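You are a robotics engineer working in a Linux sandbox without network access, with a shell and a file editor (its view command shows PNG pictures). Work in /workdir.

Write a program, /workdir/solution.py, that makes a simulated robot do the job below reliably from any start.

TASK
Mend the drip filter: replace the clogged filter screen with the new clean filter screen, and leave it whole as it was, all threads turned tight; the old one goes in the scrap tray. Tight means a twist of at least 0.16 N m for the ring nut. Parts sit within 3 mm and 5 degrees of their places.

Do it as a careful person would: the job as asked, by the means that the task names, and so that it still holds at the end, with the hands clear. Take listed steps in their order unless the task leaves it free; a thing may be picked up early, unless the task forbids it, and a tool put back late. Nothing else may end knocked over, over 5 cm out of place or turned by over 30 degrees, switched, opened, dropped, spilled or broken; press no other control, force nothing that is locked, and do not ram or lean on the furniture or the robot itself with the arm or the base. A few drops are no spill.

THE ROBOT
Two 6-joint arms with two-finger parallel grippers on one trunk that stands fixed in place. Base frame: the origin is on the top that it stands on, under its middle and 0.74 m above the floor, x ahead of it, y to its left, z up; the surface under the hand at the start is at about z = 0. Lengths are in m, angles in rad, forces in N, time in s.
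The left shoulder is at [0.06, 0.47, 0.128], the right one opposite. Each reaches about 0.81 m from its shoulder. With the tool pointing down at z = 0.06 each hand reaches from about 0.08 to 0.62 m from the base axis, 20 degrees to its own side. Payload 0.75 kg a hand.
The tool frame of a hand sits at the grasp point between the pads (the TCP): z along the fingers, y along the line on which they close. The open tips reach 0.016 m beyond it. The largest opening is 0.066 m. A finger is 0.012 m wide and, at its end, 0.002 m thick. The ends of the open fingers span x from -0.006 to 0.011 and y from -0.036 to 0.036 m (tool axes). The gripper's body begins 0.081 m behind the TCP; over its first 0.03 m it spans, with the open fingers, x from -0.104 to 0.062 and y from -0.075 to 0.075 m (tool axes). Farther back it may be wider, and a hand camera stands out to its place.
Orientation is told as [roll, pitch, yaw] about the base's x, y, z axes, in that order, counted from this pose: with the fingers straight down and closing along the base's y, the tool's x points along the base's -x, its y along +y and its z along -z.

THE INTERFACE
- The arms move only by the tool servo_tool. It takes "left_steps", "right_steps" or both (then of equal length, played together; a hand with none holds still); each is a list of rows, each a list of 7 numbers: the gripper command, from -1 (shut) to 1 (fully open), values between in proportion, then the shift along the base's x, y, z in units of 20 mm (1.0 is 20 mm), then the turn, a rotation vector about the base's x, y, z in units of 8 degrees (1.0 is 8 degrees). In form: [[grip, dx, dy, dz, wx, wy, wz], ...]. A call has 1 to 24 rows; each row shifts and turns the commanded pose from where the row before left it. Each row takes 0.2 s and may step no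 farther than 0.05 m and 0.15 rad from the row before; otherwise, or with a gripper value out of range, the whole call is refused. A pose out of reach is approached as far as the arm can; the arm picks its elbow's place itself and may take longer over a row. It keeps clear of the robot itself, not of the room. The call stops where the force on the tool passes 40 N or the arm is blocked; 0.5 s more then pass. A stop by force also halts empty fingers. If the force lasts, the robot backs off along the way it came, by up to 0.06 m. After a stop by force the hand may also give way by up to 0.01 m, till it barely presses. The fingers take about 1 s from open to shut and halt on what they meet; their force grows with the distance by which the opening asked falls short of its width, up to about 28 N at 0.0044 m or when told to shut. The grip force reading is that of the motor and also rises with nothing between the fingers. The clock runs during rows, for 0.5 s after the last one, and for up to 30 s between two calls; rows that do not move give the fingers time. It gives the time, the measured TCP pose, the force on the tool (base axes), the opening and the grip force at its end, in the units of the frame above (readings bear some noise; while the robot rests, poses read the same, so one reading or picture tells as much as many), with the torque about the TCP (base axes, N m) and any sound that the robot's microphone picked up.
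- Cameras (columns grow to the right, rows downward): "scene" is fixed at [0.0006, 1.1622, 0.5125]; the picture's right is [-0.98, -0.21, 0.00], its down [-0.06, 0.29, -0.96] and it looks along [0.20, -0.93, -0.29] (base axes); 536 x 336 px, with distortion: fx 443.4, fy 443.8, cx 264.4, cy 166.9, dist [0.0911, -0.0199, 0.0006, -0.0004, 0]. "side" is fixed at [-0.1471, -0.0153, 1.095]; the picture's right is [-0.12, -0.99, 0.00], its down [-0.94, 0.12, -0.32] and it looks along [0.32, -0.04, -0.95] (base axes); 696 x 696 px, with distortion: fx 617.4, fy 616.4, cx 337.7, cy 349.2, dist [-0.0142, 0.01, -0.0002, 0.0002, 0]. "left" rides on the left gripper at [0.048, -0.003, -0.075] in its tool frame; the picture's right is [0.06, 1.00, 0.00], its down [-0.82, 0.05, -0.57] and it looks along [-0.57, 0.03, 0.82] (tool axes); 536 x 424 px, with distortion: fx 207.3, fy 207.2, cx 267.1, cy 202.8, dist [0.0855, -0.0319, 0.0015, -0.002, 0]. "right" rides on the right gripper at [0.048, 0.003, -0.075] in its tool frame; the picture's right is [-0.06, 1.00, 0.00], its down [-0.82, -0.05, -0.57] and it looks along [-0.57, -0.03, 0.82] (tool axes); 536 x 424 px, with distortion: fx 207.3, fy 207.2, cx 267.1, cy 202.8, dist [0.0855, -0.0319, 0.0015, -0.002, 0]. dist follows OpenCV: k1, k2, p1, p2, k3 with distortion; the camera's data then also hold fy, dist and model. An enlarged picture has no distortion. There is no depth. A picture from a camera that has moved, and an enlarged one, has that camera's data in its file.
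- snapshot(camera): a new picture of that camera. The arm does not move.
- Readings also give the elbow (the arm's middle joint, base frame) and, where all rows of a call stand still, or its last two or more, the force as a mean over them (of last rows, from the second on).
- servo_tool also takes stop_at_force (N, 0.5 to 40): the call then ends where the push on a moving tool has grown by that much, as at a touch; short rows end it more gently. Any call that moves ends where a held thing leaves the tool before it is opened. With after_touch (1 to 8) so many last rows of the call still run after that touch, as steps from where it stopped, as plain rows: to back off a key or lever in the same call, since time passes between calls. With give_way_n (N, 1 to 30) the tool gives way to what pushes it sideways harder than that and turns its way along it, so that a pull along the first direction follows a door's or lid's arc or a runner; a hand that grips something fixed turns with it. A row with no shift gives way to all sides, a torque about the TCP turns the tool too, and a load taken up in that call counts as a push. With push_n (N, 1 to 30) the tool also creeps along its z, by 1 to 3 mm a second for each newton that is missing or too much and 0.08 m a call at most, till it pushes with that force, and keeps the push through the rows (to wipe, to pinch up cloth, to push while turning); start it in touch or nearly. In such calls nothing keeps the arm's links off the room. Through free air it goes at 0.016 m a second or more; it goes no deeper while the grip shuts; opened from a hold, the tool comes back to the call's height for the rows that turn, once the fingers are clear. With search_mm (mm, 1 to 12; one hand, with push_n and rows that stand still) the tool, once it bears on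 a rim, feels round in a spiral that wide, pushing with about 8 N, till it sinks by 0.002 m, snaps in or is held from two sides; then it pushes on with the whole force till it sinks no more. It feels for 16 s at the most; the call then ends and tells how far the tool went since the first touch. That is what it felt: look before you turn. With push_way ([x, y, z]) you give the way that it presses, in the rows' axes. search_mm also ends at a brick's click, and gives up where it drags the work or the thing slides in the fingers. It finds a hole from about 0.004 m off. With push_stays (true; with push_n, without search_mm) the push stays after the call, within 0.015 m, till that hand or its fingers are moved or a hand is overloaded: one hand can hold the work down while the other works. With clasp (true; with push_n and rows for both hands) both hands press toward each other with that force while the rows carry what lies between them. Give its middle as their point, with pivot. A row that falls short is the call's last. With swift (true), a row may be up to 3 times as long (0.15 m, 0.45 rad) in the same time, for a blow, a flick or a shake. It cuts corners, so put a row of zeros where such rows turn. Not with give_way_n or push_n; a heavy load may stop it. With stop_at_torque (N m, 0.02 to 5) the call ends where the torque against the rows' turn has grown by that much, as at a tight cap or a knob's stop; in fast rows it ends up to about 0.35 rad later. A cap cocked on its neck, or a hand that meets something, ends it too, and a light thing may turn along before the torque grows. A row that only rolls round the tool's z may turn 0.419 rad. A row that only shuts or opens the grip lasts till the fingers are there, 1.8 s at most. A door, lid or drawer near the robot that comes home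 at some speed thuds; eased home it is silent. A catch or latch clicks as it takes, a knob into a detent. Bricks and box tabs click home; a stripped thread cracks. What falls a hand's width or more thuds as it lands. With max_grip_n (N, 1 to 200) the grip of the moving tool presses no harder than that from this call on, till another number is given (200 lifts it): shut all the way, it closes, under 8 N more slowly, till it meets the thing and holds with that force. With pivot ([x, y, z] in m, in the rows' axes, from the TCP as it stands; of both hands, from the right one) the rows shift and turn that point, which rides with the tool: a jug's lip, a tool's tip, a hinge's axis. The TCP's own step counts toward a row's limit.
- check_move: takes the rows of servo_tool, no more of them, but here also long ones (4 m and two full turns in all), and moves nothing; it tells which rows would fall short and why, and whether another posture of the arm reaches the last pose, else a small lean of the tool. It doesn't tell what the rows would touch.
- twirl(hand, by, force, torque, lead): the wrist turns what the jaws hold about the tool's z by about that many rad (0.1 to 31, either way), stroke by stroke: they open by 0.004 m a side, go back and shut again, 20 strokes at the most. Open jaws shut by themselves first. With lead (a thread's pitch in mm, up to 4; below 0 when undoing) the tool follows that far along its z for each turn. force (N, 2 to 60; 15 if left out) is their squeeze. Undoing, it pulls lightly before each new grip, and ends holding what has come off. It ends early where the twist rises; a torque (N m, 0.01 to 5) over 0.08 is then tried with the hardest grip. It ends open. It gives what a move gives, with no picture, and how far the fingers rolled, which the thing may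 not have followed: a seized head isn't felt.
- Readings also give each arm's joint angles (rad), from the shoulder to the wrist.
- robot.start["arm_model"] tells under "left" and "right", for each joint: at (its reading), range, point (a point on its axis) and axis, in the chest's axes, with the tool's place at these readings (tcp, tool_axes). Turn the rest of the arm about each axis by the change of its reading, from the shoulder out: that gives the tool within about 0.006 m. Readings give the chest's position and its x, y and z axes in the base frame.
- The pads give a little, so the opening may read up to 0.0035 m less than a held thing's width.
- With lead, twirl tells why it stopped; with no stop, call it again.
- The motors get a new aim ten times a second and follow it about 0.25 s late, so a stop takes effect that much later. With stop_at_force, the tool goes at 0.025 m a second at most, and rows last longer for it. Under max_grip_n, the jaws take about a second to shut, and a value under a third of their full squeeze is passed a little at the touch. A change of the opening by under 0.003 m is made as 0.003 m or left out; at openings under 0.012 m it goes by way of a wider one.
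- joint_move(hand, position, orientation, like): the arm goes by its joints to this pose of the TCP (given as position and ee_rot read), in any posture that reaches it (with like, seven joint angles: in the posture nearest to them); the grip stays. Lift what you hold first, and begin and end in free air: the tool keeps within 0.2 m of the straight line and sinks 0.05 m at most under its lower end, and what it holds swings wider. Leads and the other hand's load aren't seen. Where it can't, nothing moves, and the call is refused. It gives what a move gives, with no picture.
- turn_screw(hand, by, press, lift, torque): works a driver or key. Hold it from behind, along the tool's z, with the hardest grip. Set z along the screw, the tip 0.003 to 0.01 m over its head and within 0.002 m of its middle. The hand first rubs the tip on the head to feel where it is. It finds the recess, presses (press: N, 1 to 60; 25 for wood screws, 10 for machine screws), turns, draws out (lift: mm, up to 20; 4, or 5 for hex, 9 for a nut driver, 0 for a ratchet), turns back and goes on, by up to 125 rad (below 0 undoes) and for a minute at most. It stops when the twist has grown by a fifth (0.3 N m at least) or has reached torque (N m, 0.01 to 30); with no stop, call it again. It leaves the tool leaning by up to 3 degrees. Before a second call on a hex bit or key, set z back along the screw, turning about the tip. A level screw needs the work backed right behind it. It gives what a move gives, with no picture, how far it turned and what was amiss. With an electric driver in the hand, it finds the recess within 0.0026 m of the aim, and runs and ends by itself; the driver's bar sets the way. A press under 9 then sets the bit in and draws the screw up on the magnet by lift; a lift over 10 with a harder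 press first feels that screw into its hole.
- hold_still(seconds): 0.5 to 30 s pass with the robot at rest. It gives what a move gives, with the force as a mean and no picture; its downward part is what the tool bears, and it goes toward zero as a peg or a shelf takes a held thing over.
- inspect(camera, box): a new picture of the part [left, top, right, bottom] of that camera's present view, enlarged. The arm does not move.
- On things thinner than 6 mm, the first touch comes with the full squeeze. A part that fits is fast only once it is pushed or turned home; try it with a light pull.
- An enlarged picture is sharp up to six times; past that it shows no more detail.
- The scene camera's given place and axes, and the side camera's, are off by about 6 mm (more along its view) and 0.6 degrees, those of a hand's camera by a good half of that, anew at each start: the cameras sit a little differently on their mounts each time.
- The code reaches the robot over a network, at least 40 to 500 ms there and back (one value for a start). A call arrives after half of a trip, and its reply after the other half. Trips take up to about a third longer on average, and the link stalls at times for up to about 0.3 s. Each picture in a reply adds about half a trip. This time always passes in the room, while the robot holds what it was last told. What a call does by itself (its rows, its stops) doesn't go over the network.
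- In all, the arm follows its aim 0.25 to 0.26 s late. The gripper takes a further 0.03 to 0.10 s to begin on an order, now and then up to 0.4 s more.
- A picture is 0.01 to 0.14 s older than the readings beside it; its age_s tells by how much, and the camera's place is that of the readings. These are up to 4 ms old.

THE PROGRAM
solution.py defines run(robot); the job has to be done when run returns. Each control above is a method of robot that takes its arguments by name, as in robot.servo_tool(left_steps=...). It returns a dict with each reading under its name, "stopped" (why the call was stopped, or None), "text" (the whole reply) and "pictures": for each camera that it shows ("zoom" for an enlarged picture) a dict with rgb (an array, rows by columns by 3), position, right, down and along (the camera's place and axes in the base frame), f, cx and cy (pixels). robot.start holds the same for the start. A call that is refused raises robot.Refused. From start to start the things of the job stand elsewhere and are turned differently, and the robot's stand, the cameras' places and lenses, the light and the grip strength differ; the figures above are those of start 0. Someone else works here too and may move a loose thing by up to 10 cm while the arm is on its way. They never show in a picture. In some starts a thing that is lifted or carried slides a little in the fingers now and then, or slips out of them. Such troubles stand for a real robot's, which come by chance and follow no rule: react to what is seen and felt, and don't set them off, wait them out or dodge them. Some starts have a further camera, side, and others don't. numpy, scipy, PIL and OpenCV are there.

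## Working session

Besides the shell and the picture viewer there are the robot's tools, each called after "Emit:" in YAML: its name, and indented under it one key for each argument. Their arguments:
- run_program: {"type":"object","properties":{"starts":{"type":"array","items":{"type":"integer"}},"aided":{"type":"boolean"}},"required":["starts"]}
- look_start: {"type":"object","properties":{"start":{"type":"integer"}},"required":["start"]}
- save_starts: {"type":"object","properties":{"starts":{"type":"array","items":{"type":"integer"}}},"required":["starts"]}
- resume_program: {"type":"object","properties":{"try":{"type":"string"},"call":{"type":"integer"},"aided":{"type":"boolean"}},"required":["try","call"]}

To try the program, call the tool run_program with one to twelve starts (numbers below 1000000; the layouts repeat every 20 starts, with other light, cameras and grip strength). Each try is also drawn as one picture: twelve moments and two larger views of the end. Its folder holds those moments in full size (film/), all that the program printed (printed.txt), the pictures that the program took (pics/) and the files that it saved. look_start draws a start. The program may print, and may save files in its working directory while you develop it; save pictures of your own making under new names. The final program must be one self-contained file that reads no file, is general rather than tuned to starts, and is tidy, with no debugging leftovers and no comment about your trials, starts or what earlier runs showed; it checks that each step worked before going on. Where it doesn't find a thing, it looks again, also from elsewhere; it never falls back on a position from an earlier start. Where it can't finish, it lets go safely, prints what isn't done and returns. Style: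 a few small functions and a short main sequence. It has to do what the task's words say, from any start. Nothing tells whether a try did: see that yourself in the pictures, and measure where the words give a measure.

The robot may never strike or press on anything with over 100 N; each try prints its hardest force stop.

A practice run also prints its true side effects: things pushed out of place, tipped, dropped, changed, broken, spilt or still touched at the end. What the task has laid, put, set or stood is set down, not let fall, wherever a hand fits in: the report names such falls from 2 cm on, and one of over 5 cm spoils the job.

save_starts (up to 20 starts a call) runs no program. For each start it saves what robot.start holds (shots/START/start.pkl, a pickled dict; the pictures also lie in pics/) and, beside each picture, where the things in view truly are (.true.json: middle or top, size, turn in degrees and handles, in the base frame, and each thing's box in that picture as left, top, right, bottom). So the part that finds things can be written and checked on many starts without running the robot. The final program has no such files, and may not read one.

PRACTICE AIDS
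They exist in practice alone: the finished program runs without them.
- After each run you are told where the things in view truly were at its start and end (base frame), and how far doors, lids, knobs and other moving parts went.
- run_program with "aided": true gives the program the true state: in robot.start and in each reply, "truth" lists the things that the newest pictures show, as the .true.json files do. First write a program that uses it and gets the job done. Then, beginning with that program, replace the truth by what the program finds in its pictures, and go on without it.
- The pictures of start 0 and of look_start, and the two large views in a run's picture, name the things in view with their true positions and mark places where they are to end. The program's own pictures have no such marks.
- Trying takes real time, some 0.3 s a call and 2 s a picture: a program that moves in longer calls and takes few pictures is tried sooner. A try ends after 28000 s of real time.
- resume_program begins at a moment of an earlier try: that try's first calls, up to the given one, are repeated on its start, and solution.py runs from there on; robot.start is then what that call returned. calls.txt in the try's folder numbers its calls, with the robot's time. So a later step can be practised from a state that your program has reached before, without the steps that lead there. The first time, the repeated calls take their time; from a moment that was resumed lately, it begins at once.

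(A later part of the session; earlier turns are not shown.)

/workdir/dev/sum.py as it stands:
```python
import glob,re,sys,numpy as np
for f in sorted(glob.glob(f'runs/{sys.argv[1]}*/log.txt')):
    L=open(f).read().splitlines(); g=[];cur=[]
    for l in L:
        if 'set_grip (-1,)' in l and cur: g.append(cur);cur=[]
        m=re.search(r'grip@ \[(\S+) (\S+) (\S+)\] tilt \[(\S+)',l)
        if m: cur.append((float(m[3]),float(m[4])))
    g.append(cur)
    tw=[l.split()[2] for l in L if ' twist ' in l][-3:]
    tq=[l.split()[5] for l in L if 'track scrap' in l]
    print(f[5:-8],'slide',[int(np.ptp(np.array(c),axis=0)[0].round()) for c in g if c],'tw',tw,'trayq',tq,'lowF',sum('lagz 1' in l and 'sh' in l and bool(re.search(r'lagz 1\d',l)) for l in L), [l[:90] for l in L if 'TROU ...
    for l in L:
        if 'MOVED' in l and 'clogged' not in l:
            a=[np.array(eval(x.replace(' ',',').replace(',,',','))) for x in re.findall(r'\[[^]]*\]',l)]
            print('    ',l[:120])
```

```bash
cd /workdir && cat src/f_steps.py
```

```text
class Job(Bench):
    """The steps of the repair."""

    def fitted(self, part):
        return part.pose is not None and apart(part.pose, self.board) < 0.015 and part.pose[2, 3] > 0.05

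    def track(self, arm, part):
        """Measures anew, from close by, the pose of a part that isn't held; gives how far that is from where it was."""
        before, fitted, view = levelled(part.pose), self.fitted(part), self.look(arm)
        for reach in (0.005, 0.016):
            spread = [0.08, 0.02, 0, 0.005, reach, reach] if lies(before) else [0.02, 0.02, 0, reach, reach, 0.006]
            T, quality = fit(view, getattr(view, part.shade), part.solids[-1:] if fitted else part.solids, before, spread)
            part.lost = quality < (0.25 if fitted else 0.38)
            if not part.lost:
                part.pose = T
                return apart(T, before)
        raise Trouble(f"the {part.name} isn't where it was")

    def locate(self, part):
        """Finds a part that isn't held; one that was lost may have fallen back on the filter."""
        if part.lost:
            part.pose = self.on_filter(part.seat)
            with suppress(Trouble):
                self.track(self.watch(self.board[:3, 3]), part)
            part.pose = None if part.lost else part.pose
        if not self.fitted(part):
            self.search(part)
        part.lost = False

    def check_load(self, arm):
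        """Makes sure that the part is still in the fingers and measures how it sits there; gives its pose if it shows well."""
        part = arm.load
        if not arm.holds():
            raise Trouble(f"the {part.name} isn't in the fingers")
        view, between = self.look(arm), apply(arm.hold, [PAD, 0, 0]) * UP
        spread = np.array([0.01, 0.06, 0, 0.001 * (part is not self.bowl), 0.001, 0.005])
        close, wide = (fit(view, getattr(view, part.shade), part.solids, arm.true() @ inv(arm.hold), scale * spread, between)
                       for scale in (1, [1, 3, 0, 3, 1, 3]))
        T, quality = wide if wide[1] > close[1] + 0.1 else close
        if quality < 0.27:
            return None
        arm.hold = inv(T) @ arm.true()
        return T

    def plan(self, part, goal):
        """The arm, pose and hold that serve best both to take the part and to put it by one of the ways that `goal` lists."""
        if lies(part.pose):
            poses = [part.pose, part.pose @ pose(part.top * UP, rot([np.pi, 0, 0]))]
            holds = [holding_flat(0.06, SLANT), holding_flat(0.045, np.pi / 2)]
        else:
            poses, holds = turns(levelled(part.pose)), [holding(part.grip, tilt) for tilt in TILTS]
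        options = []
        for arm, hold in itertools.product(self.arms, holds):
            taking, way = self.best(arm, [[P @ hold, raised(P, part.lift) @ hold] for P in poses], part)
            putting = self.best(arm, goal(arm, raised(hold, part.sag)), part)[0] if taking < 50 else 100
            options.append((taking + putting + 10 * (hold[2, 2] > -0.2), arm, way[0] @ inv(hold), hold))
        cost, *best = min(options, key=lambda option: option[0])
        return best if cost < 30 else None

    def close_in(self, part, arm, planned, hold):
        """Brings the open fingers round the part, looking at it again after each move."""
        part.pose = planned
        self.travel(arm, raised(planned @ hold, part.hover))
        for step in range(7):
            if self.track(arm, part) > (0.015 if step else 0.035):
                raise Trouble(f"the {part.name} has moved")
            miss = apply(inv(part.pose @ hold), arm.true()[:3, 3])
            if norm(miss[:2]) < (0.0015 if step < 5 else 0.004) and abs(miss[2]) < (0.004 if step < 5 else 0.007):
                return
            if step:
                arm.move(part.pose @ hold, 0.012, shake=0.8)
            else:
                arm.move(raised(levelled(part.pose) @ hold, part.hover - 0.01), shake=0.6)
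        raise Trouble(f"the fingers won't settle round the {part.name}")

    def take(self, part, arm, planned, hold):
        """Grips the part and lifts it clear; gives the arm."""
        self.close_in(part, arm, planned, hold)
        arm.set_grip(-1)
        start, part.pose, arm.load, arm.hold = part.pose, None, part, raised(hold, part.sag)
        arm.move(raised(start @ hold, 0.03), 0.005, shake=0.4, touching=True)
        T = self.check_load(arm)
        if T is not None and T[2, 3] < start[2, 3] + 0.006 and arm.aim[2, 3] - arm.reading()[2, 3] > 0.013:
            arm.move(start @ hold, 0.005)
            part.pose = start
            self.let_go(arm)
            raise Trouble(f"the {part.name} is stuck")
        arm.move(raised(start @ hold, part.lift), 0.01, shake=0.4)
        self.check_load(arm)
        return arm

    def pick(self, part, goal):
        """Gives an arm that holds the part fit for `goal`. A part that lies, or is awkward to reach, is first set down anew."""
        for arm in self.arms:
            if arm.load is part and arm.hold[2, 2] < -0.7:
                return arm
            if arm.load:
                self.set_down(arm)
        for _ in range(3):
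            self.locate(part)
            plan = None if lies(part.pose) else self.plan(part, goal)
            if plan:
                return self.take(part, *plan)
            plan = self.plan(part, self.to_table)
            if not plan:
                break
            self.set_down(self.take(part, *plan))
        raise Trouble(f"the {part.name} is out of reach")

    def let_go(self, arm, grip=1.0):
        """Opens the fingers and lifts them clear."""
        part, arm.load = arm.load, None
        arm.set_grip(grip)
        arm.move(raised(arm.true(), part.hover), 0.01)
        if grip < 1:
            arm.set_grip(1.0)

    def to_table(self, arm, hold):
        """Ways to stand a part on a bare place; a screen held crosswise is laid down so that it can be taken aslant."""
        spots = [P for spot in self.free_spots(arm) for P in turns(spot)]
        if hold[2, 2] > -0.2:
            return [[P @ LYING @ holding_flat(0.06, SLANT), P @ LYING @ hold] for P in spots]
        return [[raised(P, 0.07) @ hold, P @ hold] for P in spots]

    def set_down(self, arm):
        """Sets the held part on a bare place, lowering it till the table takes it."""
        part = arm.load
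        place = self.best(arm, self.to_table(arm, arm.hold), part)[1][1] @ inv(arm.hold)
        self.travel(arm, raised(place, 0.04) @ arm.hold)
        self.check_load(arm)
        arm.move(raised(place, 0.02 - part.sag) @ arm.hold, shake=0.6)
        for depth in (0.004, 0.01, 0.016, 0.022, 0.028):
            arm.move(raised(place, -part.sag - depth) @ arm.hold, 0.005, shake=0.4, touching=True)
            if not arm.holds() or arm.reading()[2, 3] - arm.aim[2, 3] > 0.005:
                return self.leave(arm, place)
        raise Trouble(f"the {part.name} doesn't meet the table")

    def leave(self, arm, place):
        """Lets go of the part and makes sure that it stays there."""
        part = arm.load
        part.pose = place
        self.let_go(arm)
        self.track(arm, part)

    def seat(self, part, level, high, low):
        """Brings the part over the filter, lines it up at two heights and lowers it to `level`; where it sticks, tries round about."""
        def ways(arm, hold):
            return [[raised(P, high) @ hold, raised(P, low) @ hold] for P in turns(self.on_filter(level))]

        arm = self.pick(part, ways)
        place = at_level(self.best(arm, ways(arm, arm.hold), part)[1][0] @ inv(arm.hold), level)
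        self.come_over_board(arm, raised(place, high) @ arm.hold)
        self.line_up(arm, raised(place, high), 0.002)
        for aim in [pose(aside) @ place for aside in (0 * UP, *circle(0.0018, count=4))]:
            self.line_up(arm, raised(aim, low), 0.0009)
            arm.move(raised(aim, -0.003) @ arm.hold, 0.004, shake=0.5, touching=True)
            self.look(arm)
            if (arm.true() @ inv(arm.hold))[2, 3] < level + 0.004:
                return self.leave(arm, at_level(place, part.seat))
            arm.move(raised(aim, low) @ arm.hold, 0.008, shake=0.6)
        raise Trouble(f"the {part.name} won't go in")

    def come_over_board(self, arm, T):
        """Goes to T, or a step back if need be, so that the board corrects the arm's readings there."""
        for back in (0, 0.025, 0.05):
            self.travel(arm, pose(back * unit(T[:3, 0] * [1, 1, 0])) @ T)
            if self.look(arm, at_board=True).fixed:
                return
        raise Trouble("the filter's board isn't in view")

    def line_up(self, arm, goal, slack):
        """Moves the held part till its lower end is within `slack` of the goal."""
        for _ in range(10):
            T = self.check_load(arm)
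            if T is not None and apart(T, goal) < slack and abs(T - goal)[2, 3] < 0.005 and norm(T[:2, 2]) < 0.03:
                return
            arm.move(goal @ arm.hold, 0.01, shake=1)
            slack *= 1.1
        raise Trouble(f"the {arm.load.name} won't settle over the filter")

    def nut_height(self, arm):
        view = self.look(arm)
        T, quality = fit(view, view.blue, NUT, self.on_filter(0.083), [0.02, 0.02, 0, 0.0015, 0.0015, 0.007])
        if quality < 0.18:
            raise Trouble("the ring nut isn't on the filter")
        self.bowl.pose = self.on_filter(T[2, 3])
        return T[2, 3]

    @contextmanager
    def round_bowl(self):
        """Brings a hand's open fingers round the bowl, and away afterwards.

        Gives the arm and, for both ends of half a turn, the hand's pose and the error of its readings there."""
        def ways(arm):
            return [[pose(self.board[:3, 3] + 0.14 * UP, pointing(yaw + turn)) @ pose([-0.001, 0, 0]) for turn in (0, 3.1)]
                    for yaw in YAWS if -2.3 < yaw + 1.2 * arm.sign < -0.8]

        (_, way), arm = min(((self.best(arm, ways(arm), self.bowl), arm) for arm in self.arms), key=lambda pair: pair[0][0])
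        above = self.best(arm, [[P @ holding(0.215, tilt)] for P in turns(self.board) for tilt in TILTS])[1][0]
        self.travel(arm, above)
        self.take_bearings(arm)
        arm.settle(above, 0.004)
        self.take_bearings(arm)
        ends = {}
        for T in way[::-arm.sign]:
            for _ in range(2):
                arm.move(T, 0.012, shake=0.8)
                self.take_bearings(arm)
            ends[T is way[1]] = T, arm.error
        try:
            yield arm, (ends[False], ends[True])
        finally:
            arm.set_grip(1.0)
            arm.move(at_level(arm.true(), 0.14), 0.012)
            arm.move(self.end_pose(arm, ends[arm.sign > 0], 0.14))
            arm.move(above, 0.012)

    def end_pose(self, arm, end, z):
        arm.error = end[1]
        return at_level(end[0], z)

    def grip_nut(self, arm, end):
        """Takes hold of the nut at this end of the stroke, as deep as the bowl allows; gives the nut's height and the hand's."""
        arm.set_grip(1.0)
        z = self.nut_height(arm)
        T = self.end_pose(arm, end, np.clip(z + 0.021, 0.099, NUT_LOOSE + 0.021))
        arm.move(T, 0.01)
        arm.settle(T)
        arm.set_grip(-1)
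        if not 0.054 < arm.read("width") < 0.061:
            raise Trouble("the fingers missed the ring nut")
        return z, arm.true()[2, 3]

    def nut_lifts(self, arm):
        """Pulls at the gripped nut, and lets it down again."""
        start = arm.true(arm.aim)
        arm.move(raised(start, 0.01), 0.005, shake=0.4, touching=True)
        lifted = self.nut_height(arm) > NUT_LOOSE + 0.003
        arm.move(raised(start, -0.004), 0.005)
        return lifted

    def undo_nut(self):
        with self.round_bowl() as (arm, (first, last)):
            for _ in range(14):
                z, level = self.grip_nut(arm, first)
                nearly = z > NUT_LOOSE - 0.0035
                arm.move(self.end_pose(arm, last, level + PITCH / 2), stop_at_torque=0.35 if nearly else 0.9)
                if nearly and self.nut_lifts(arm):
                    return
        raise Trouble("the ring nut won't come undone")

    def take_off_bowl(self):
        if self.bowl.lost:
            self.locate(self.bowl)
        if self.fitted(self.bowl):
            self.undo_nut()
        self.set_down(self.pick(self.bowl, self.to_table))

    def to_tray(self, arm, hold):
        """Ways to lay a screen across the tray: its low end meets the floor aslant, and it swivels flat in the fingers."""
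        ways, grip = [], hold[2, 3]
        for yaw in YAWS[abs(abs(np.sin(YAWS)) - 0.8) < 0.1]:
            P = at_level(self.tray.pose, TRAY_FLOOR + 0.008) @ pose(rotation=rot(yaw * UP))
            low = P @ pose([-0.045, 0, 0], rot([0, 0.65, 0]))
            flat = pose(apply(P, [grip - 0.045, 0, 0.016]) - apply(low, grip * UP)) @ low
            ways.append([raised(low, 0.05) @ hold, low @ hold, flat @ hold])
        return ways

    def scrapped(self):
        """Looks whether a screen lies in the tray."""
        view = self.search(self.tray)
        return (view.sample(view.red, apply(self.tray.pose, grid(0.016 * UP, 0.052, 0.001))) > 0.25).sum() > 100

    def scrap_old_screen(self):
        if self.old.lost and self.scrapped():
            return
        arm = self.pick(self.old, self.to_tray)
        self.search(self.tray, [arm])
        self.check_load(arm)
        over, low, flat = self.best(arm, self.to_tray(arm, arm.hold), self.old)[1]
        self.travel(arm, over)
        view = self.look(arm)
        if view.sample(view.table, apply(self.tray.pose, grid(TRAY_FLOOR * UP, 0.04, 0.004))).mean() > 0.02:
            raise Trouble("the scrap tray has moved")
        arm.move(raised(low, 0.015), 0.01, shake=0.5)
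        arm.move(low, 0.005)
        arm.set_grip(-1, 5)
        arm.move(flat, 0.004)
        self.let_go(arm, 0.3)
        self.old.lost = True
        if not self.scrapped():
            raise Trouble("the clogged screen isn't in the tray")

    def fit_new_screen(self):
        self.seat(self.new, SOCKET, 0.04, 0.024)
        miss = apply(self.new.pose, self.new.top * UP) - apply(self.board, (SOCKET + self.new.top) * UP)
        if norm(miss[:2]) > 0.005 or miss[2] > 0.002:
            raise Trouble("the clean screen doesn't sit straight in its socket")

    def put_back_bowl(self):
        self.seat(self.bowl, BOWL_SEAT - 0.012, 0.116, 0.03)
        if abs(self.bowl.pose[2, 3] - NUT_LOOSE) > 0.004:
            raise Trouble("the ring nut doesn't lie on its thread")

    def snug(self, arm):
        """Turns on in small steps till the twist is well above what is asked; False if it doesn't get there."""
        for _ in range(18):
            arm.move(arm.true(arm.aim) @ pose(rotation=rot(0.03 * UP)))
            if arm.twist() > TWIST:
                return True
        return False

    def tighten_nut(self):
        with self.round_bowl() as (arm, (last, first)):
            for _ in range(12):
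                _, level = self.grip_nut(arm, first)
                if not arm.move(self.end_pose(arm, last, level - 0.003), stop_at_torque=0.25) and self.snug(arm):
                    arm.set_grip(1.0)
                    if self.nut_height(arm) < NUT_TIGHT + 0.002:
                        return
                    break
        if self.bowl.pose[2, 3] > NUT_TIGHT + 0.004:
            self.undo_nut()
        raise Trouble("the ring nut isn't down and tight")

    def recover(self):
        """After trouble: a hand that has lost its part opens, and both rise straight up."""
        for arm in self.arms:
            if arm.load and not arm.holds():
                arm.load.lost = True
                self.let_go(arm)
            if arm.true()[2, 3] < 0.22:
                arm.move(at_level(arm.true(), 0.25), 0.01, shake=0.4)

    def attempt(self, step):
        """Tries a step a few times; False if it never comes off."""
        for _ in range(4):
            try:
                step()
                return True
            except Trouble as trouble:
                print(f"Trouble: {trouble}.")
                self.recover()
        return False

    def withdraw(self):
        """Sets down whatever is still held and takes the hands away."""
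        for arm in self.arms:
            self.attempt(lambda: arm.load and self.set_down(arm))
            self.attempt(lambda: self.travel(arm, arm.home))


def run(robot):
    job = Job(robot)
    steps = [job.survey, job.take_off_bowl, job.scrap_old_screen, job.fit_new_screen, job.put_back_bowl, job.tighten_nut]
    while steps and job.attempt(steps[0]):
        steps.pop(0)
    job.withdraw()
    print("Not done: " + ", ".join(step.__name__.replace("_", " ") for step in steps) if steps else "The filter is mended.")
```

```bash
cd /workdir && cat src/e_job.py && cat dev/cfg.json && tail -5 solution.py && cat dev/hooks.py
```

```text
@dataclass(eq=False)
class Part:
    """A loose thing. Its frame has z along its axis and its origin at the bottom."""
    name: str
    solids: list  # convex shapes that show in the colour map `shade`
    shade: str
    radius: float
    top: float
    grip: float = 0.0  # height at which the fingers take it
    width: float = 0.0  # opening that the fingers read when they hold it
    sag: float = 0.0  # how far its origin drops against the grip once it hangs
    seat: float = 0.0  # height of its origin when it lies on the filter
    lift: float = 0.07  # rise that takes it clear of the filter
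    pose: np.ndarray = None  # where it rests, if that is known
    lost: bool = False

    @property
    def hover(self):
        """The rise from its grip that takes the fingers clear of it."""
        return self.top - self.grip + 0.04


def turns(T):
    return [T @ pose(rotation=rot(yaw * UP)) for yaw in YAWS]


def holding(height, tilt):
    """The tool's pose in the frame of a part that it holds at this height."""
    return pose(height * UP, pointing(0, tilt)) @ pose([-PAD, 0, 0])


def holding_flat(height, tilt):
    """The same for a screen that lies, taken near the fingertips so that these clear the table."""
    return holding(height, tilt) @ pose(-0.007 * UP)


def lies(T):
    return T[2, 2] < 0.5


def levelled(T):
    """The nearest pose that stands upright, or lies flat with its x axis down."""
    return pose(T[:3, 3], rot(swing(-T[:3, 0] if lies(T) else T[:3, 2], UP)) @ T[:3, :3])


def at_level(T, z):
    return raised(T, z - T[2, 3])


def apart(A, B):
    return norm(A[:2, 3] - B[:2, 3])


class Bench:
    """What is known of the table, and the arms' ways over it."""

    def __init__(self, robot):
        self.arms = [Arm(robot, "left"), Arm(robot, "right")]
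        self.bowl = Part("bowl", NUT, "blue", 0.03, 0.096, grip=0.05, width=0.038, sag=0.011, seat=NUT_LOOSE, lift=0.118)
        self.old = Part("clogged screen", SCREEN, "red", 0.012, 0.085, grip=0.06, width=0.023, seat=SOCKET)
        self.new = Part("clean screen", SCREEN, "red", 0.012, 0.085, grip=0.052, width=0.023, seat=SOCKET)
        self.tray = Part("scrap tray", TRAY, "metal", 0.075, 0.028)
        self.board, self.cells = None, grid(np.array([0.25, 0, 0]), 0.55, CELL)
        self.random = np.random.default_rng(0)
        self.bare, self.heights = None, np.full(self.cells.shape[:2], TALLEST)

    def on_filter(self, z):
        return raised(self.board, z)

    def clearance(self, arm, T, ignore=None):
        """The least room between the gripper at T, with its load, and everything else."""
        hanging = apply(inv(arm.hold), circle(arm.load.radius, 0, 6)) if arm.load not in (None, ignore) else np.zeros((0, 3))
        points = apply(T, np.r_[BODY, FINGER_SIDES, hanging])
        below = ndimage.map_coordinates(self.heights, ((points - self.cells[0, 0])[:, :2] / CELL).T, order=1, mode="nearest")
        below[:len(BODY)] = np.maximum(below[:len(BODY)], self.tray.top)
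        for part in (self.bowl, self.old, self.new):
            if part.pose is not None and part not in (ignore, arm.load) and not (ignore and apart(T, part.pose) < 0.02):
                near = norm((points - part.pose[:3, 3])[:, :2], axis=1) < part.radius + 0.02
                below[near] = np.maximum(below[near], apply(part.pose, part.top * UP)[2])
        x, y, z = points.T
        mast = np.hypot(x + 0.4 * np.maximum(z - 0.1, 0), y) - np.interp(z, [0.06, 0.13], [0.055, 0.028])
        return min((z - below).min(), mast.min())

    def cost(self, arm, way, part):
        """How awkward a series of tool poses is; 100 or more where it can't be done."""
        total = 0.0
        for T in way:
            strain, room = arm.strain(T), self.clearance(arm, T, part)
            total += 2 * min(strain, 1) ** 12 + 2 * np.clip(1 - room / 0.025, 0, 1) ** 2 + 100 * (strain > 1 or room < 0)
            total += 4 * (1 + T[2, 2]) + 0.2 * (1 + T[0, 0])
            if self.board is not None and apart(T, self.board) < 0.06:
                u, v = arm.camera.pixels(apply(self.board, SCREWS), T @ arm.camera.T).T
                total += 0.1 * np.sum((abs(u - 268) > 255) | (v < 18) | (v > 165)) ** 2
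        return total / len(way)

    def best(self, arm, ways, part=None):
        """The least cost of these ways, and that way."""
        return min(((self.cost(arm, way, part), way) for way in ways), key=lambda pair: pair[0])

    def travel(self, arm, target):
        """Takes the hand to the target by the lowest way that has room; the other hand gets out of the way first."""
        other = self.arms[arm is self.arms[0]]
        if target is not arm.home and apart(other.true(), other.home) > 0.05:
            self.travel(other, other.home)
        start = arm.true(arm.aim)
        enough = min(0.025, self.clearance(arm, start) - 0.002, self.clearance(arm, target) - 0.002)
        routes = [[target]]
        for level in max(start[2, 3], target[2, 3]) + np.array([0, 0.04, 0.08, 0.13]):
            up, over = at_level(start, level), at_level(target, level)
            routes += [[up, target], [over, target], [up, over, target],
                       [up, pose(over[:3, 3], up[:3, :3]), over, target], [up, pose(up[:3, 3], over[:3, :3]), over, target]]

        def room(route):
            poses = [T for a, b in zip([start] + route, route) for T in arm.path(a, b, 0.02, 0.2)[1:]]
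            return min(enough, *(min(self.clearance(arm, T), 1.04 - arm.strain(T)) for T in poses))

        route = next((route for route in routes if room(route) >= enough), None) or max(routes, key=room)
        for T in route:
            if not arm.move(T, 0.02 if arm.load else 0.03):
                raise Trouble(f"the {arm.side} arm was stopped on its way: {arm.reply['stopped']}")

    def watch(self, point, arms=None, distance=0.3):
        """Takes a hand to where its camera has the point in plain view, and gives that arm."""
        def ways(arm, distance):
            ahead = arm.camera.T[:3, 3] + distance * GAZE
            return [[pose(point - R @ ahead, R)] for R in itertools.starmap(pointing, itertools.product(YAWS, np.arange(-0.2, 0.7, 0.2)))]

        for share in (self.random.uniform(0.95, 1.1), 0.85, 1.2):
            (cost, way), arm = min(((self.best(arm, ways(arm, share * distance)), arm) for arm in arms or self.arms),
                                   key=lambda pair: pair[0][0])
            if cost < 100:
                self.travel(arm, way[0])
                return arm
        raise Trouble("there is no place to look from")

    def look(self, arm, at_board=False):
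        """A view from the hand, or an enlarged one of the board; where the board shows, it corrects the arm's readings."""
        view = arm.look(apply(self.board, SCREWS) if at_board else None)
        view.fixed = fix_on_board(view, self.board)
        if view.fixed:
            arm.learn(view)
        return view

    def take_bearings(self, arm):
        if not self.look(arm, at_board=True).fixed:
            raise Trouble("the filter's board isn't in view")

    def sweep(self):
        """Views of the whole table from both hands, from slightly different places each time."""
        views = []
        for arm in self.arms:
            if arm.true()[2, 3] < 0.3 or arm.true()[1, 3] * arm.sign < 0.1:
                self.travel(arm, arm.home)
        for x, tilt in STRIPS:
            for arm in self.arms:
                arm.move(pose([x, self.random.uniform(0.15, 0.2) * arm.sign, 0.32], pointing(0, tilt + self.random.uniform(-0.05, 0.05))))
                views.append(arm.look())
        return views

    def sightings(self, part, views, rests):
        """Poses at which the part may rest in one of these ways, with how well each fits, the best first."""
        found, lying = [], lies(rests[0])
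        marks = np.mean(part.solids if lying else part.solids[-1:], axis=1)
        spread = [0.1 if lying else 0.02, 0.02, 0.3 * (part is self.tray), *[0.004 + 0.1 * part.radius] * 2, 0.003]
        for view in views:
            shade = getattr(view, part.shade)
            colour = np.array([np.min([ndimage.gaussian_filter(view.sample(shade, self.cells + mark), 0.5 * part.radius / CELL)
                                       for mark in apply(rest, marks)], axis=0) for rest in rests])
            if part.pose is None:
                likely = np.clip(ndimage.uniform_filter(view.sample(view.table, self.cells), int(0.2 / CELL)) / 0.4, 0, 1)
            else:
                likely = norm(self.cells - part.pose[:3, 3], axis=-1) < 0.14
            for i, j in peaks(colour.max(0) * likely, 9, 0.15, 3):
                guess = pose(self.cells[i, j]) @ rests[colour[:, i, j].argmax()]
                T, quality = fit(view, shade, part.solids, guess, spread, marks.mean(0))
                if view.sample(view.table, circle(part.radius + 0.015 + guess[2, 3]) + T[:3, 3] * [1, 1, 0]).mean() > 0.25:
                    found.append((quality, levelled(T)))
        return sorted(found, key=lambda pair: -pair[0])

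    def spot(self, part, views, fallen=False):
        """Updates the part's pose from these views; False if they don't show it. A screen that has fallen may be lying."""
        lying = part.pose is not None and lies(part.pose)
        found = self.sightings(part, views, [pose() if part.pose is None or lying else pose(rotation=levelled(part.pose)[:3, :3])])
        if part.solids is SCREEN and (fallen or lying):
            found += self.sightings(part, views, [P @ LYING for P in turns(pose())[:12]])
        others = [p for p in (self.bowl, self.old, self.new, self.tray) if p is not part and p.pose is not None]
        for quality, T in sorted(found, key=lambda pair: -pair[0]):
            if quality > 0.38 and all(apart(T, other.pose) > max(other.radius, 0.03) for other in others):
                part.pose = T
                return True
        return False

    def search(self, part, arms=None):
        """Looks for the part about where it was last, then all over the table; gives a close view of it."""
        for all_over in (False, True):
            if self.spot(part, self.sweep(), True) if all_over else part.pose is not None:
                with suppress(Trouble):
                    view = self.look(self.watch(part.pose[:3, 3], arms))
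                    if self.spot(part, [view], all_over):
                        return view
            part.pose = None
        raise Trouble(f"the {part.name} can't be found")

    def find_board(self, views):
        """Looks closely at each blue ring with both hands till one proves to have the board's screws round it."""
        for T in [T for _, T in self.sightings(self.bowl, views, [pose(NUT_TIGHT * UP)]) if norm(T[:2, 3]) < 0.45][:4]:
            self.board, fixes = pose(T[:3, 3] * [1, 1, 0]), []
            for arm in self.arms:
                view = self.watch(self.board[:3, 3], [arm], 0.42).look(apply(self.board, circle(0.13)))
                match = match_screws(view, self.board, np.pi / 2)
                if match and not fixes:
                    self.board = match[2]
                if not fix_on_board(view, self.board):
                    break
                fixes.append(view)
            else:
                return self.anchor(fixes)
        self.board = None
        raise Trouble("the filter can't be found")

    def anchor(self, fixes):
        """Places the board in the base frame so that the hands' places by these views agree best with their readings."""
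        ends = [[0, -0.1, 0], [0, 0.1, 0]]
        seen = np.concatenate([apply(view.T @ inv(view.arm.camera.T), ends) for view in fixes]) @ [1, 1j, 0]
        read = np.concatenate([apply(view.reading, ends) for view in fixes]) @ [1, 1j, 0]
        turn = np.angle(np.vdot(seen - seen.mean(), read - read.mean()))
        shift = read.mean() - seen.mean() * np.exp(1j * turn)
        change = pose([shift.real, shift.imag, 0], rot(turn * UP))
        self.board = change @ self.board
        for view in fixes:
            view.T = change @ view.T
            view.arm.learn(view)

    def survey(self):
        """Finds the filter, the tray and the clean screen, where the table is bare, and how high the rest may be."""
        views = self.sweep()
        for arm in self.arms:
            arm.calibrate([view for view in views if view.arm is arm])
        self.find_board(views)
        for view in views:
            view.T = view.arm.true(view.reading) @ view.arm.camera.T
        self.bowl.pose, self.old.pose = self.on_filter(NUT_TIGHT), self.on_filter(SOCKET)
        for part in (self.tray, self.new):
            if not self.spot(part, views):
                self.search(part)
        self.bare = np.max([view.sample(view.table, self.cells) for view in views], axis=0) > 0.5
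        across, along = abs(apply(inv(self.board), self.cells)[..., :2]).transpose(2, 0, 1)
        known = (across < 0.08) & (along < 0.16) | (norm(self.cells - self.tray.pose[:3, 3], axis=-1) < 0.11)
        slopes = np.minimum(1.5 * CELL * ndimage.distance_transform_edt(~self.bare & ~known), TALLEST)
        board = np.select([(across < 0.04) & (along < 0.04), (across < 0.03) & (along < 0.14), (across < 0.06) & (along < 0.13)],
                          [COLLAR, 0.065, 0.028])
        self.heights = np.maximum(ndimage.maximum_filter(slopes, 5), board)

    def free_spots(self, arm):
        """Bare places within the arm's reach, near the filter but well away from the loose things."""
        def distance(point):
            return norm((self.cells - point)[..., :2], axis=-1)

        room = CELL * ndimage.distance_transform_edt(self.bare)
        merit = 10 - 3 * distance(self.board[:3, 3]) - 8 * np.maximum(distance(arm.shoulder) - 0.48, 0)
        for part in (self.bowl, self.old, self.new, self.tray):
            if part is not arm.load and part.pose is not None and apart(part.pose, self.board) > 0.02:
                room = np.minimum(room, distance(part.pose[:3, 3]) - part.radius - 0.02)
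                merit += 4 * np.minimum(distance(part.pose[:3, 3]) - part.radius, 0.15)
        merit = (merit + 15 * np.minimum(room, 0.07)) * (room > 0.045) * (distance(self.board[:3, 3]) > 0.11)
        if merit.max() <= 0:
            raise Trouble("there is no bare place on the table")
        return [pose(self.cells[tuple(cell)]) for cell in peaks(merit + 1e-6 * self.cells[..., 0], 13, merit.max() - 0.4, 4)]
{}
        if t['name'] == 'ring nut': ST['c'] = np.array(t['centre']) * [1, 1, 0]
    t0 = time.time()
    try: _run(Spy(robot))
    except Exception: log(traceback.format_exc()); print(traceback.format_exc()[-600:])
    save(ST['job']); pickle.dump(ST['pics'], open('fits.pkl', 'wb')); log('robot', ST['t'], 'real', time.time() - t0, 'cpu', time.process_time())

# ---------------- dev hooks
import pickle, time, traceback, os, sys, json
np.set_printoptions(suppress=True, precision=1, linewidth=200)
LOG = open('log.txt', 'w'); ST = dict(n=0, t=0, truth={}, depth=0, pics=[], job=None)
import re
def log(*a): print(f"{ST['n']}", re.sub(r'\[ ', '[', re.sub(r' +', ' ', re.sub(r'(\d)\.(?=[ \]])', r'\1', ' '.join(map(str, a))))).replace(' ]', ']'), file=LOG, flush=True)
class Spy:
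    def __init__(s, r): s.r = r; s.start = r.start; s.Refused = r.Refused
    def __getattr__(s, k):
        f = getattr(s.r, k)
        def g(**kw):
            o = f(**kw); ST['n'] += 1; ST['t'] = o.get('t', ST['t'])
            for t in o.get('truth', []):
                if 'centre' in t:
                    old = ST['truth'].get(t['name']); ST['truth'][t['name']] = t
                    j = ST['job']; held = [a.load.name for a in j.arms if a.load] if hasattr(j, 'arms') else []
                    if old and not held and norm(np.subtract(old['centre'], t['centre'])) > .012: log('MOVED', t['name'], old['centre'], t['centre'], t['tilt'])
            if o.get('stopped'): log('STOP', o['stopped'][:150])
            for kk in o:
                if any(w in kk for w in ('sound', 'hear', 'micro')): log('SOUND', kk, o[kk])
            if o.get('pictures'): ST['pic'] = list(o['pictures'].values())[0]
            return o
        return g
NAMES = {'bowl': ('ring nut', 0.01), 'clogged screen': ('clogged filter screen', 0.0425), 'clean screen': ('clean filter screen', 0.0425), 'scrap tray': ('scrap tray', 0.014)}
def true_xyz(job, P):
    "believed point -> true base frame, by the board"
    c = ST.get('c')
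    if c is None or job.board is None: return P
    B = job.board if job.board[0, 0] > 0 else job.board @ pose(rotation=rot(np.pi * UP))
    return apply(inv(B), P) + c
def vs(job, part, T):
    n, h = NAMES[part.name]; t = ST['truth'].get(n)
    if T is None: return 'none'
    s = f"at {true_xyz(job, apply(T, h * UP)) * 1000} lean {np.degrees(T[:2, 2])}"
    return s + (f" ERR {(true_xyz(job, apply(T, h * UP)) - t['centre']) * 1000} tilt {t['tilt']} yaw {t['yaw']:.0f}" if t else '')
def hand(a):
    T = a.true(); j = ST['job']; p = true_xyz(j, T[:3, 3]) * 1000
    lag = (a.reading() - a.aim)[2, 3] * 1000
    return f"{a.side[0]} {p.round()} ln {np.degrees(T[:2, 2]).round()} y{np.degrees(np.arctan2(-T[0, 1], T[1, 1])):.0f}" + (f" lagz {lag:.0f}" if lag else '') + (f" Fz {a.read('force')[2]:.0f} w {a.read('width') * 1000:.1f}" if a.grip < 1 else '')
def wrap(cls, name, after=None, before=None):
    f = getattr(cls, name)
    def g(s, *a, **k):
        if before: log(name, before(s, *a, **k))
        ST['depth'] += 1
        try: r = f(s, *a, **k)
        except Trouble as e:
            if not getattr(e, 'told', 0): log('TROUBLE', name, e); e.told = 1
            raise
        finally: ST['depth'] -= 1
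        if after: log(name, after(s, r, *a, **k))
        return r
    g.__name__ = name; setattr(cls, name, g)
_fit = fit
def fit(view, shade, solids, T, spread, pivot=(0, 0, 0)):
    r = _fit(view, shade, solids, T, spread, pivot); ST['q0'] = ST.get('q', 0); ST['q'] = r[1]
    if ST.get('keep'): ST['pics'].append(dict(n=ST['n'], who=ST['keep'], pic=ST['pic'], T=view.T, solids=solids, T0=T, spread=spread, pivot=pivot, out=r, truth=dict(ST['truth']), board=ST['job'].board, c=ST.get('c'), tool=view.arm.true()))
    return r
def keeping(cls, name):
    f = getattr(cls, name)
    def g(s, *a, **k):
        ST['keep'] = name
        try: return f(s, *a, **k)
        finally: ST['keep'] = None
    setattr(cls, name, g)
for n_ in ('track', 'check_load', 'nut_height'): keeping(Job, n_)
_fix = fix_on_board
def fix_on_board(view, board):
    b = view.T; r = _fix(view, board); M = inv(view.arm.camera.T)
    ST['fix'] = f"fix {((view.T @ M) - (b @ M))[:3, 3] * 1000} {np.degrees(norm(rotvec(view.T[:3, :3] @ b[:3, :3].T))):.1f}d" if r else 'nofix'
    return r
wrap(Arm, 'move', lambda a, r, T, *x, **k: f"{hand(a)} miss {(a.true() - T)[:3, 3] * 1000} {'sh' if k.get('shake') else ''}")
wrap(Arm, 'set_grip', lambda a, r, *x: f"{x} {hand(a)}")
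wrap(Arm, 'twist', lambda a, r: f"{r:.2f} nut {ST['truth'].get('ring nut', {}).get('yaw')}")
wrap(Bench, 'look', lambda j, r, a, *x, **k: ST['fix'])
wrap(Bench, 'anchor', lambda j, r, f: f"board {j.board[:3, 3] * 1000} {np.degrees(rotvec(j.board[:3, :3]))} " + ' '.join(f"{a.error[:3, 3] * 1000} {np.degrees(rotvec(a.error[:3, :3]))}" for a in j.arms))
wrap(Bench, 'sightings', lambda j, r, p, *x: f"{p.name} " + ' '.join(f"{q:.2f}@{(T[:2, 3] * 1000).round()}" for q, T in r[:6]))
wrap(Bench, 'spot', lambda j, r, p, *v: f"{p.name} {r} {vs(j, p, p.pose)}")
wrap(Bench, 'travel', None, lambda j, a, T: f"{a.side} to {T[:3, 3] * 1000} strain {a.strain(T):.2f} room {j.clearance(a, T) * 1000:.0f}")
wrap(Job, 'track', lambda j, r, a, p: f"{p.name} q {ST['q']:.2f} {vs(j, p, p.pose)}")
wrap(Job, 'check_load', lambda j, r, a, *x, **k: f"q {ST['q0']:.2f}/{ST['q']:.2f} {vs(j, a.load, r)} grip@ {apply(a.hold, [PAD, 0, 0]) * 1000} tilt {np.degrees(a.hold[:2, 2])}")
wrap(Job, 'nut_height', lambda j, r, a: f"{r * 1000:.1f} q {ST['q']:.2f} {vs(j, j.bowl, j.bowl.pose)}")
wrap(Job, 'grip_nut', lambda j, r, a, *x, **k: f"{np.array(r) * 1000} " + str([(t['centre'], t['yaw'], t['tilt']) for n, t in ST['truth'].items() if n in ('ring nut', 'filter bowl')]))
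wrap(Job, 'nut_lifts', lambda j, r, a: r)
wrap(Job, 'undo_nut', lambda j, r: str([(t['centre'], t['yaw'], t['tilt']) for n, t in ST['truth'].items() if n in ('ring nut', 'filter bowl')]))
wrap(Job, 'plan', lambda j, r, p, *x: r and f"{p.name} {r[0].side} tilt {np.degrees(r[2][0, 2]):.0f} yaw {np.degrees(rotvec(r[1][:3, :3])[2]):.0f}")
wrap(Job, 'scrapped', lambda j, r: r)
_ti = Trouble.__init__
def ti(s, m): _ti(s, m); s.told = 1; log('TROUBLE', m)
Trouble.__init__ = ti
STEPS = ['survey', 'take_off_bowl', 'scrap_old_screen', 'fit_new_screen', 'put_back_bowl', 'tighten_nut']
def save(j):
    d = {k: (v.__dict__ if isinstance(v, Part) else v) for k, v in j.__dict__.items() if k not in ('arms',)}
    d['arms'] = [{k: (v.T if k == 'camera' else v.name if isinstance(v, Part) else v) for k, v in a.__dict__.items() if k not in ('robot', 'reply')} for a in j.arms]
    pickle.dump((d, ST['c'], ST['n']), open(f"state{ST['n']}.pkl", 'wb'))
def load(j, f):
    d, ST['c'], ST['n'] = pickle.load(open(f, 'rb'))
    for k, v in d.items():
        if k != 'arms': getattr(j, k).__dict__.update(pose=v['pose']) if isinstance(getattr(j, k, None), Part) else setattr(j, k, v)
    for a, s in zip(j.arms, d['arms']):
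        a.camera.T = s.pop('camera'); a.__dict__.update(s); a.load = next((p for p in (j.bowl, j.old, j.new) if p.name == a.load), None)
_run, _init = run, Bench.__init__
CFG = json.load(open('/workdir/dev/cfg.json'))
def init(j, robot):
    ST['job'] = j
    if CFG.get('resume'):
        now = robot.start; robot.start = pickle.load(open(os.path.dirname(CFG['resume']) + '/start.pkl', 'rb')); _init(j, robot); load(j, CFG['resume'])
        for a in j.arms: a.reply = robot.servo_tool(left_steps=[[j.arms[0].grip, 0, 0, 0, 0, 0, 0]]) if 'left_position' not in now else now
    else: _init(j, robot)
    pickle.dump({k: v for k, v in robot.start.items()}, open('start.pkl', 'wb'))
Bench.__init__ = init
def step(name):
    f = getattr(Job, name)
    def g(j):
        if STEPS.index(name) < STEPS.index(CFG.get('from', 'survey')) or STEPS.index(name) > STEPS.index(CFG.get('to', 'tighten_nut')): return
        log('=====', name); save(j); return f(j)
    g.__name__ = name; setattr(Job, name, g)
for n_ in STEPS: step(n_)
FAULT = dict(CFG.get('faults', {}))
_take, _locate, _search = Job.take, Job.locate, Bench.search
def take(j, part, *plan):
    a = _take(j, part, *plan); f = FAULT.get('drop ' + part.name)
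    if f and f['n'] == 1:
        FAULT.pop('drop ' + part.name)
        if f.get('table'): j.travel(a, raised(j.best(a, j.to_table(a, a.hold), part)[1][1], f['table']))
        if f.get('lean'): a.move(a.true() @ pose(rotation=rot([f['lean'], f['lean'], 0])))
        log('FAULT drop', part.name); a.set_grip(1.0); a.move(a.true() @ pose([0, 0, -.04])); a.set_grip(-1)
    elif f: f['n'] -= 1
    return a
def search(j, part, *x):
    r = _search(j, part, *x); f = FAULT.pop('shift ' + part.name, None) if ST['n'] > 40 else None
    if f: part.pose = pose(f) @ part.pose; log('FAULT shift', part.name)
    return r
Job.take, Bench.search = take, search
def run(robot):
    ST['c'] = None
    for t in robot.start.get('truth', []):
        if t['name'] == 'ring nut': ST['c'] = np.array(t['centre']) * [1, 1, 0]
    t0 = time.time()
    try: _run(Spy(robot))
    except Exception: log(traceback.format_exc()); print(traceback.format_exc()[-600:])
    save(ST['job']); pickle.dump(ST['pics'], open('fits.pkl', 'wb')); log('robot', ST['t'], 'real', time.time() - t0, 'cpu', time.process_time())
```

Emit:
run_program:
  starts: [304,308,313,316,319,303,311,300]
  aided: true

```text
start 304: the program ran to its end; ended at 626 s after 270 calls; force stops 0; side effects: none; picture: runs/029_start304/film.png
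truly, at the start (base frame, m): clean filter screen middle [0.185, -0.094, 0.043], turned 92.0 degrees; filter bowl middle [0.32, -0.05, 0.128], turned -90.0 degrees; ring nut middle [0.32, -0.05, 0.084], turned -90.0 degrees; clogged filter screen middle [0.32, -0.05, 0.121], turned -90.0 degrees; scrap tray top [0.31, 0.17, 0.004], turned -90.0 degrees; scrap tray middle [0.31, 0.17, 0.014], turned -90.0 degrees; drip filter leaflet middle [0.577, 0.025, 0.133], turned -107.0 degrees
truly, at the end (base frame, m): clean filter screen middle [0.321, -0.05, 0.121], turned 89.0 degrees; filter bowl middle [0.319, -0.05, 0.128], turned -77.0 degrees; ring nut middle [0.32, -0.05, 0.084], turned 35.0 degrees; clogged filter screen middle [0.307, 0.172, 0.016], turned -134.0 degrees; scrap tray top [0.31, 0.17, 0.004], turned -90.0 degrees; scrap tray middle [0.31, 0.17, 0.014], turned -90.0 degrees
The filter is mended.

start 308: the program ran to its end; ended at 681 s after 295 calls; force stops 0; side effects: none; picture: runs/029_start308/film.png
truly, at the start (base frame, m): clean filter screen middle [0.105, -0.25, 0.043], turned 131.0 degrees; filter bowl middle [0.32, -0.05, 0.128], turned -90.0 degrees; ring nut middle [0.32, -0.05, 0.084], turned -90.0 degrees; clogged filter screen middle [0.32, -0.05, 0.121], turned -90.0 degrees; scrap tray top [0.31, 0.17, 0.004], turned -90.0 degrees; scrap tray middle [0.31, 0.17, 0.014], turned -90.0 degrees
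truly, at the end (base frame, m): clean filter screen middle [0.32, -0.051, 0.121], turned 126.0 degrees; filter bowl middle [0.319, -0.05, 0.128], turned -68.0 degrees; ring nut middle [0.32, -0.05, 0.084], turned -138.0 degrees; clogged filter screen middle [0.307, 0.175, 0.016], turned -43.0 degrees; scrap tray top [0.31, 0.17, 0.004], turned -90.0 degrees; scrap tray middle [0.31, 0.17, 0.014], turned -90.0 degrees
The filter is mended.

start 313: the program ran to its end; ended at 689 s after 305 calls; force stops 0; side effects: none; picture: runs/029_start313/film.png
truly, at the start (base frame, m): clean filter screen middle [0.356, -0.13, 0.043], turned -5.0 degrees; filter bowl middle [0.27, -0.05, 0.128], turned -90.0 degrees; ring nut middle [0.27, -0.05, 0.084], turned -90.0 degrees; clogged filter screen middle [0.27, -0.05, 0.121], turned -90.0 degrees; scrap tray top [0.26, 0.17, 0.004], turned -90.0 degrees; scrap tray middle [0.26, 0.17, 0.014], turned -90.0 degrees; drip filter leaflet middle [0.571, 0.001, 0.133], turned -96.0 degrees
truly, at the end (base frame, m): clean filter screen middle [0.27, -0.051, 0.121], turned -13.0 degrees; filter bowl middle [0.269, -0.05, 0.128], turned -34.0 degrees; ring nut middle [0.27, -0.05, 0.084], turned 60.0 degrees; clogged filter screen middle [0.263, 0.17, 0.016], turned -43.0 degrees; scrap tray top [0.26, 0.17, 0.004], turned -90.0 degrees; scrap tray middle [0.26, 0.17, 0.014], turned -90.0 degrees
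The filter is mended.

start 316: the program ran to its end; ended at 722 s after 282 calls; force stops 0; side effects: none; picture: runs/029_start316/film.png
truly, at the start (base frame, m): clean filter screen middle [0.327, -0.243, 0.043], turned -5.0 degrees; filter bowl middle [0.32, -0.1, 0.128], turned -90.0 degrees; ring nut middle [0.32, -0.1, 0.084], turned -90.0 degrees; clogged filter screen middle [0.32, -0.1, 0.121], turned -90.0 degrees; scrap tray top [0.31, 0.12, 0.004], turned -90.0 degrees; scrap tray middle [0.31, 0.12, 0.014], turned -90.0 degrees
truly, at the end (base frame, m): clean filter screen middle [0.321, -0.1, 0.121], turned -93.0 degrees; filter bowl middle [0.319, -0.1, 0.128], turned -57.0 degrees; ring nut middle [0.32, -0.1, 0.084], turned 37.0 degrees; clogged filter screen middle [0.308, 0.12, 0.016], turned -134.0 degrees; scrap tray top [0.31, 0.12, 0.004], turned -90.0 degrees
The filter is mended.

start 319: the program ran to its end; ended at 746 s after 298 calls; force stops 0; side effects: none; picture: runs/029_start319/film.png
truly, at the start (base frame, m): clean filter screen middle [0.388, -0.079, 0.043], turned 58.0 degrees; filter bowl middle [0.32, 0.0, 0.128], turned -90.0 degrees; ring nut middle [0.32, 0.0, 0.084], turned -90.0 degrees; clogged filter screen middle [0.32, 0.0, 0.121], turned -90.0 degrees; scrap tray top [0.31, 0.22, 0.004], turned -90.0 degrees; scrap tray middle [0.31, 0.22, 0.014], turned -90.0 degrees; drip filter leaflet middle [0.57, -0.112, 0.133], turned -94.0 degrees
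truly, at the end (base frame, m): clean filter screen middle [0.32, 0.0, 0.121], turned 73.0 degrees; filter bowl middle [0.32, 0.0, 0.128], turned -126.0 degrees; ring nut middle [0.32, 0.0, 0.084], turned 97.0 degrees; clogged filter screen middle [0.31, 0.221, 0.016], turned -46.0 degrees; scrap tray top [0.31, 0.22, 0.004], turned -90.0 degrees; scrap tray middle [0.31, 0.22, 0.014], turned -90.0 degrees
The filter is mended.

start 303: the program ran to its end; ended at 659 s after 290 calls; force stops 0; side effects: none; picture: runs/029_start303/film.png
truly, at the start (base frame, m): clean filter screen middle [0.3, 0.027, 0.043], turned -123.0 degrees; filter bowl middle [0.22, 0.05, 0.128], turned -90.0 degrees; ring nut middle [0.22, 0.05, 0.084], turned -90.0 degrees; clogged filter screen middle [0.22, 0.05, 0.121], turned -90.0 degrees; scrap tray top [0.21, 0.27, 0.004], turned -90.0 degrees; scrap tray middle [0.21, 0.27, 0.014], turned -90.0 degrees; drip filter leaflet middle [0.479, 0.178, 0.133], turned -94.0 degrees
truly, at the end (base frame, m): clean filter screen middle [0.221, 0.05, 0.121], turned -122.0 degrees; filter bowl middle [0.22, 0.051, 0.128], turned -26.0 degrees; ring nut middle [0.22, 0.05, 0.084], turned 22.0 degrees; clogged filter screen middle [0.204, 0.268, 0.016], turned -46.0 degrees; scrap tray top [0.21, 0.27, 0.004], turned -90.0 degrees; scrap tray middle [0.21, 0.27, 0.014], turned -90.0 degrees; drip filter leaflet middle [0.479, 0.178, 0.133], turned -94.0 degrees
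The filter is mended.

start 311: the program ran to its end; ended at 711 s after 303 calls; force stops 0; side effects: none; picture: runs/029_start311/film.png
truly, at the start (base frame, m): clean filter screen middle [0.283, -0.247, 0.043], turned -141.0 degrees; filter bowl middle [0.27, 0.0, 0.128], turned -90.0 degrees; ring nut middle [0.27, 0.0, 0.084], turned -90.0 degrees; clogged filter screen middle [0.27, 0.0, 0.121], turned -90.0 degrees; scrap tray top [0.26, 0.22, 0.004], turned -90.0 degrees; scrap tray middle [0.26, 0.22, 0.014], turned -90.0 degrees; drip filter leaflet middle [0.527, 0.056, 0.133], turned -106.0 degrees
truly, at the end (base frame, m): clean filter screen middle [0.27, 0.0, 0.121], turned -146.0 degrees; filter bowl middle [0.269, -0.001, 0.128], turned -4.0 degrees; ring nut middle [0.27, 0.0, 0.084], turned -26.0 degrees; clogged filter screen middle [0.259, 0.219, 0.016], turned -45.0 degrees; scrap tray top [0.26, 0.22, 0.004], turned -90.0 degrees; scrap tray middle [0.26, 0.22, 0.014], turned -90.0 degrees
The filter is mended.

start 300: the program ran to its end; ended at 712 s after 271 calls; force stops 0; side effects: none; picture: runs/029_start300/film.png
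truly, at the start (base frame, m): clean filter screen middle [0.189, -0.101, 0.043], turned 174.0 degrees; filter bowl middle [0.22, 0.05, 0.128], turned -90.0 degrees; ring nut middle [0.22, 0.05, 0.084], turned -90.0 degrees; clogged filter screen middle [0.22, 0.05, 0.121], turned -90.0 degrees; scrap tray top [0.21, 0.27, 0.004], turned -90.0 degrees; scrap tray middle [0.21, 0.27, 0.014], turned -90.0 degrees; drip filter leaflet middle [0.497, 0.131, 0.133], turned -105.0 degrees
truly, at the end (base frame, m): clean filter screen middle [0.22, 0.051, 0.121], turned 129.0 degrees; filter bowl middle [0.22, 0.051, 0.128], turned -67.0 degrees; ring nut middle [0.22, 0.05, 0.084], turned 42.0 degrees; clogged filter screen middle [0.218, 0.272, 0.016], turned -44.0 degrees; scrap tray top [0.212, 0.268, 0.004], turned -90.0 degrees; scrap tray middle [0.212, 0.268, 0.014], turned -90.0 degrees; drip filter leaflet middle [0.497, 0.131, 0.133], turned -105.0 degrees
The filter is mended.
```

```bash
cd /workdir && python3 dev/sum.py 029
```

```text
029_start300 slide [1, 0, 0, 2] tw ['0.12', '0.42', '0.64'] trayq [] lowF 0 []
029_start303 slide [0, 0, 1, 1] tw ['0.25', '0.50', '0.80'] trayq [] lowF 1 []
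029_start304 slide [1, 0, 1, 1] tw ['0.18', '0.41', '0.67'] trayq [] lowF 1 []
029_start308 slide [0, 0, 0, 2] tw ['0.08', '0.30', '0.57'] trayq [] lowF 0 []
029_start311 slide [1, 0, 3, 1] tw ['0.29', '0.52', '0.71'] trayq [] lowF 1 []
     84 MOVED ring nut [0.27, 0.0, 0.093] [0.27, -0.001, 0.105] 3
     87 MOVED ring nut [0.27, 0.0, 0.114] [0.271, 0.0, 0.102] 3
029_start313 slide [1, 0, 0, 1] tw ['0.32', '0.44', '0.58'] trayq [] lowF 0 []
029_start316 slide [1, 0, 0, 2] tw ['0.13', '0.35', '0.61'] trayq [] lowF 0 []
029_start319 slide [1, 0, 0, 1] tw ['0.32', '0.53', '0.74'] trayq [] lowF 1 []
     85 MOVED ring nut [0.32, 0.0, 0.093] [0.319, 0.0, 0.106] 3
     88 MOVED ring nut [0.321, 0.0, 0.116] [0.321, -0.001, 0.1] 3
```

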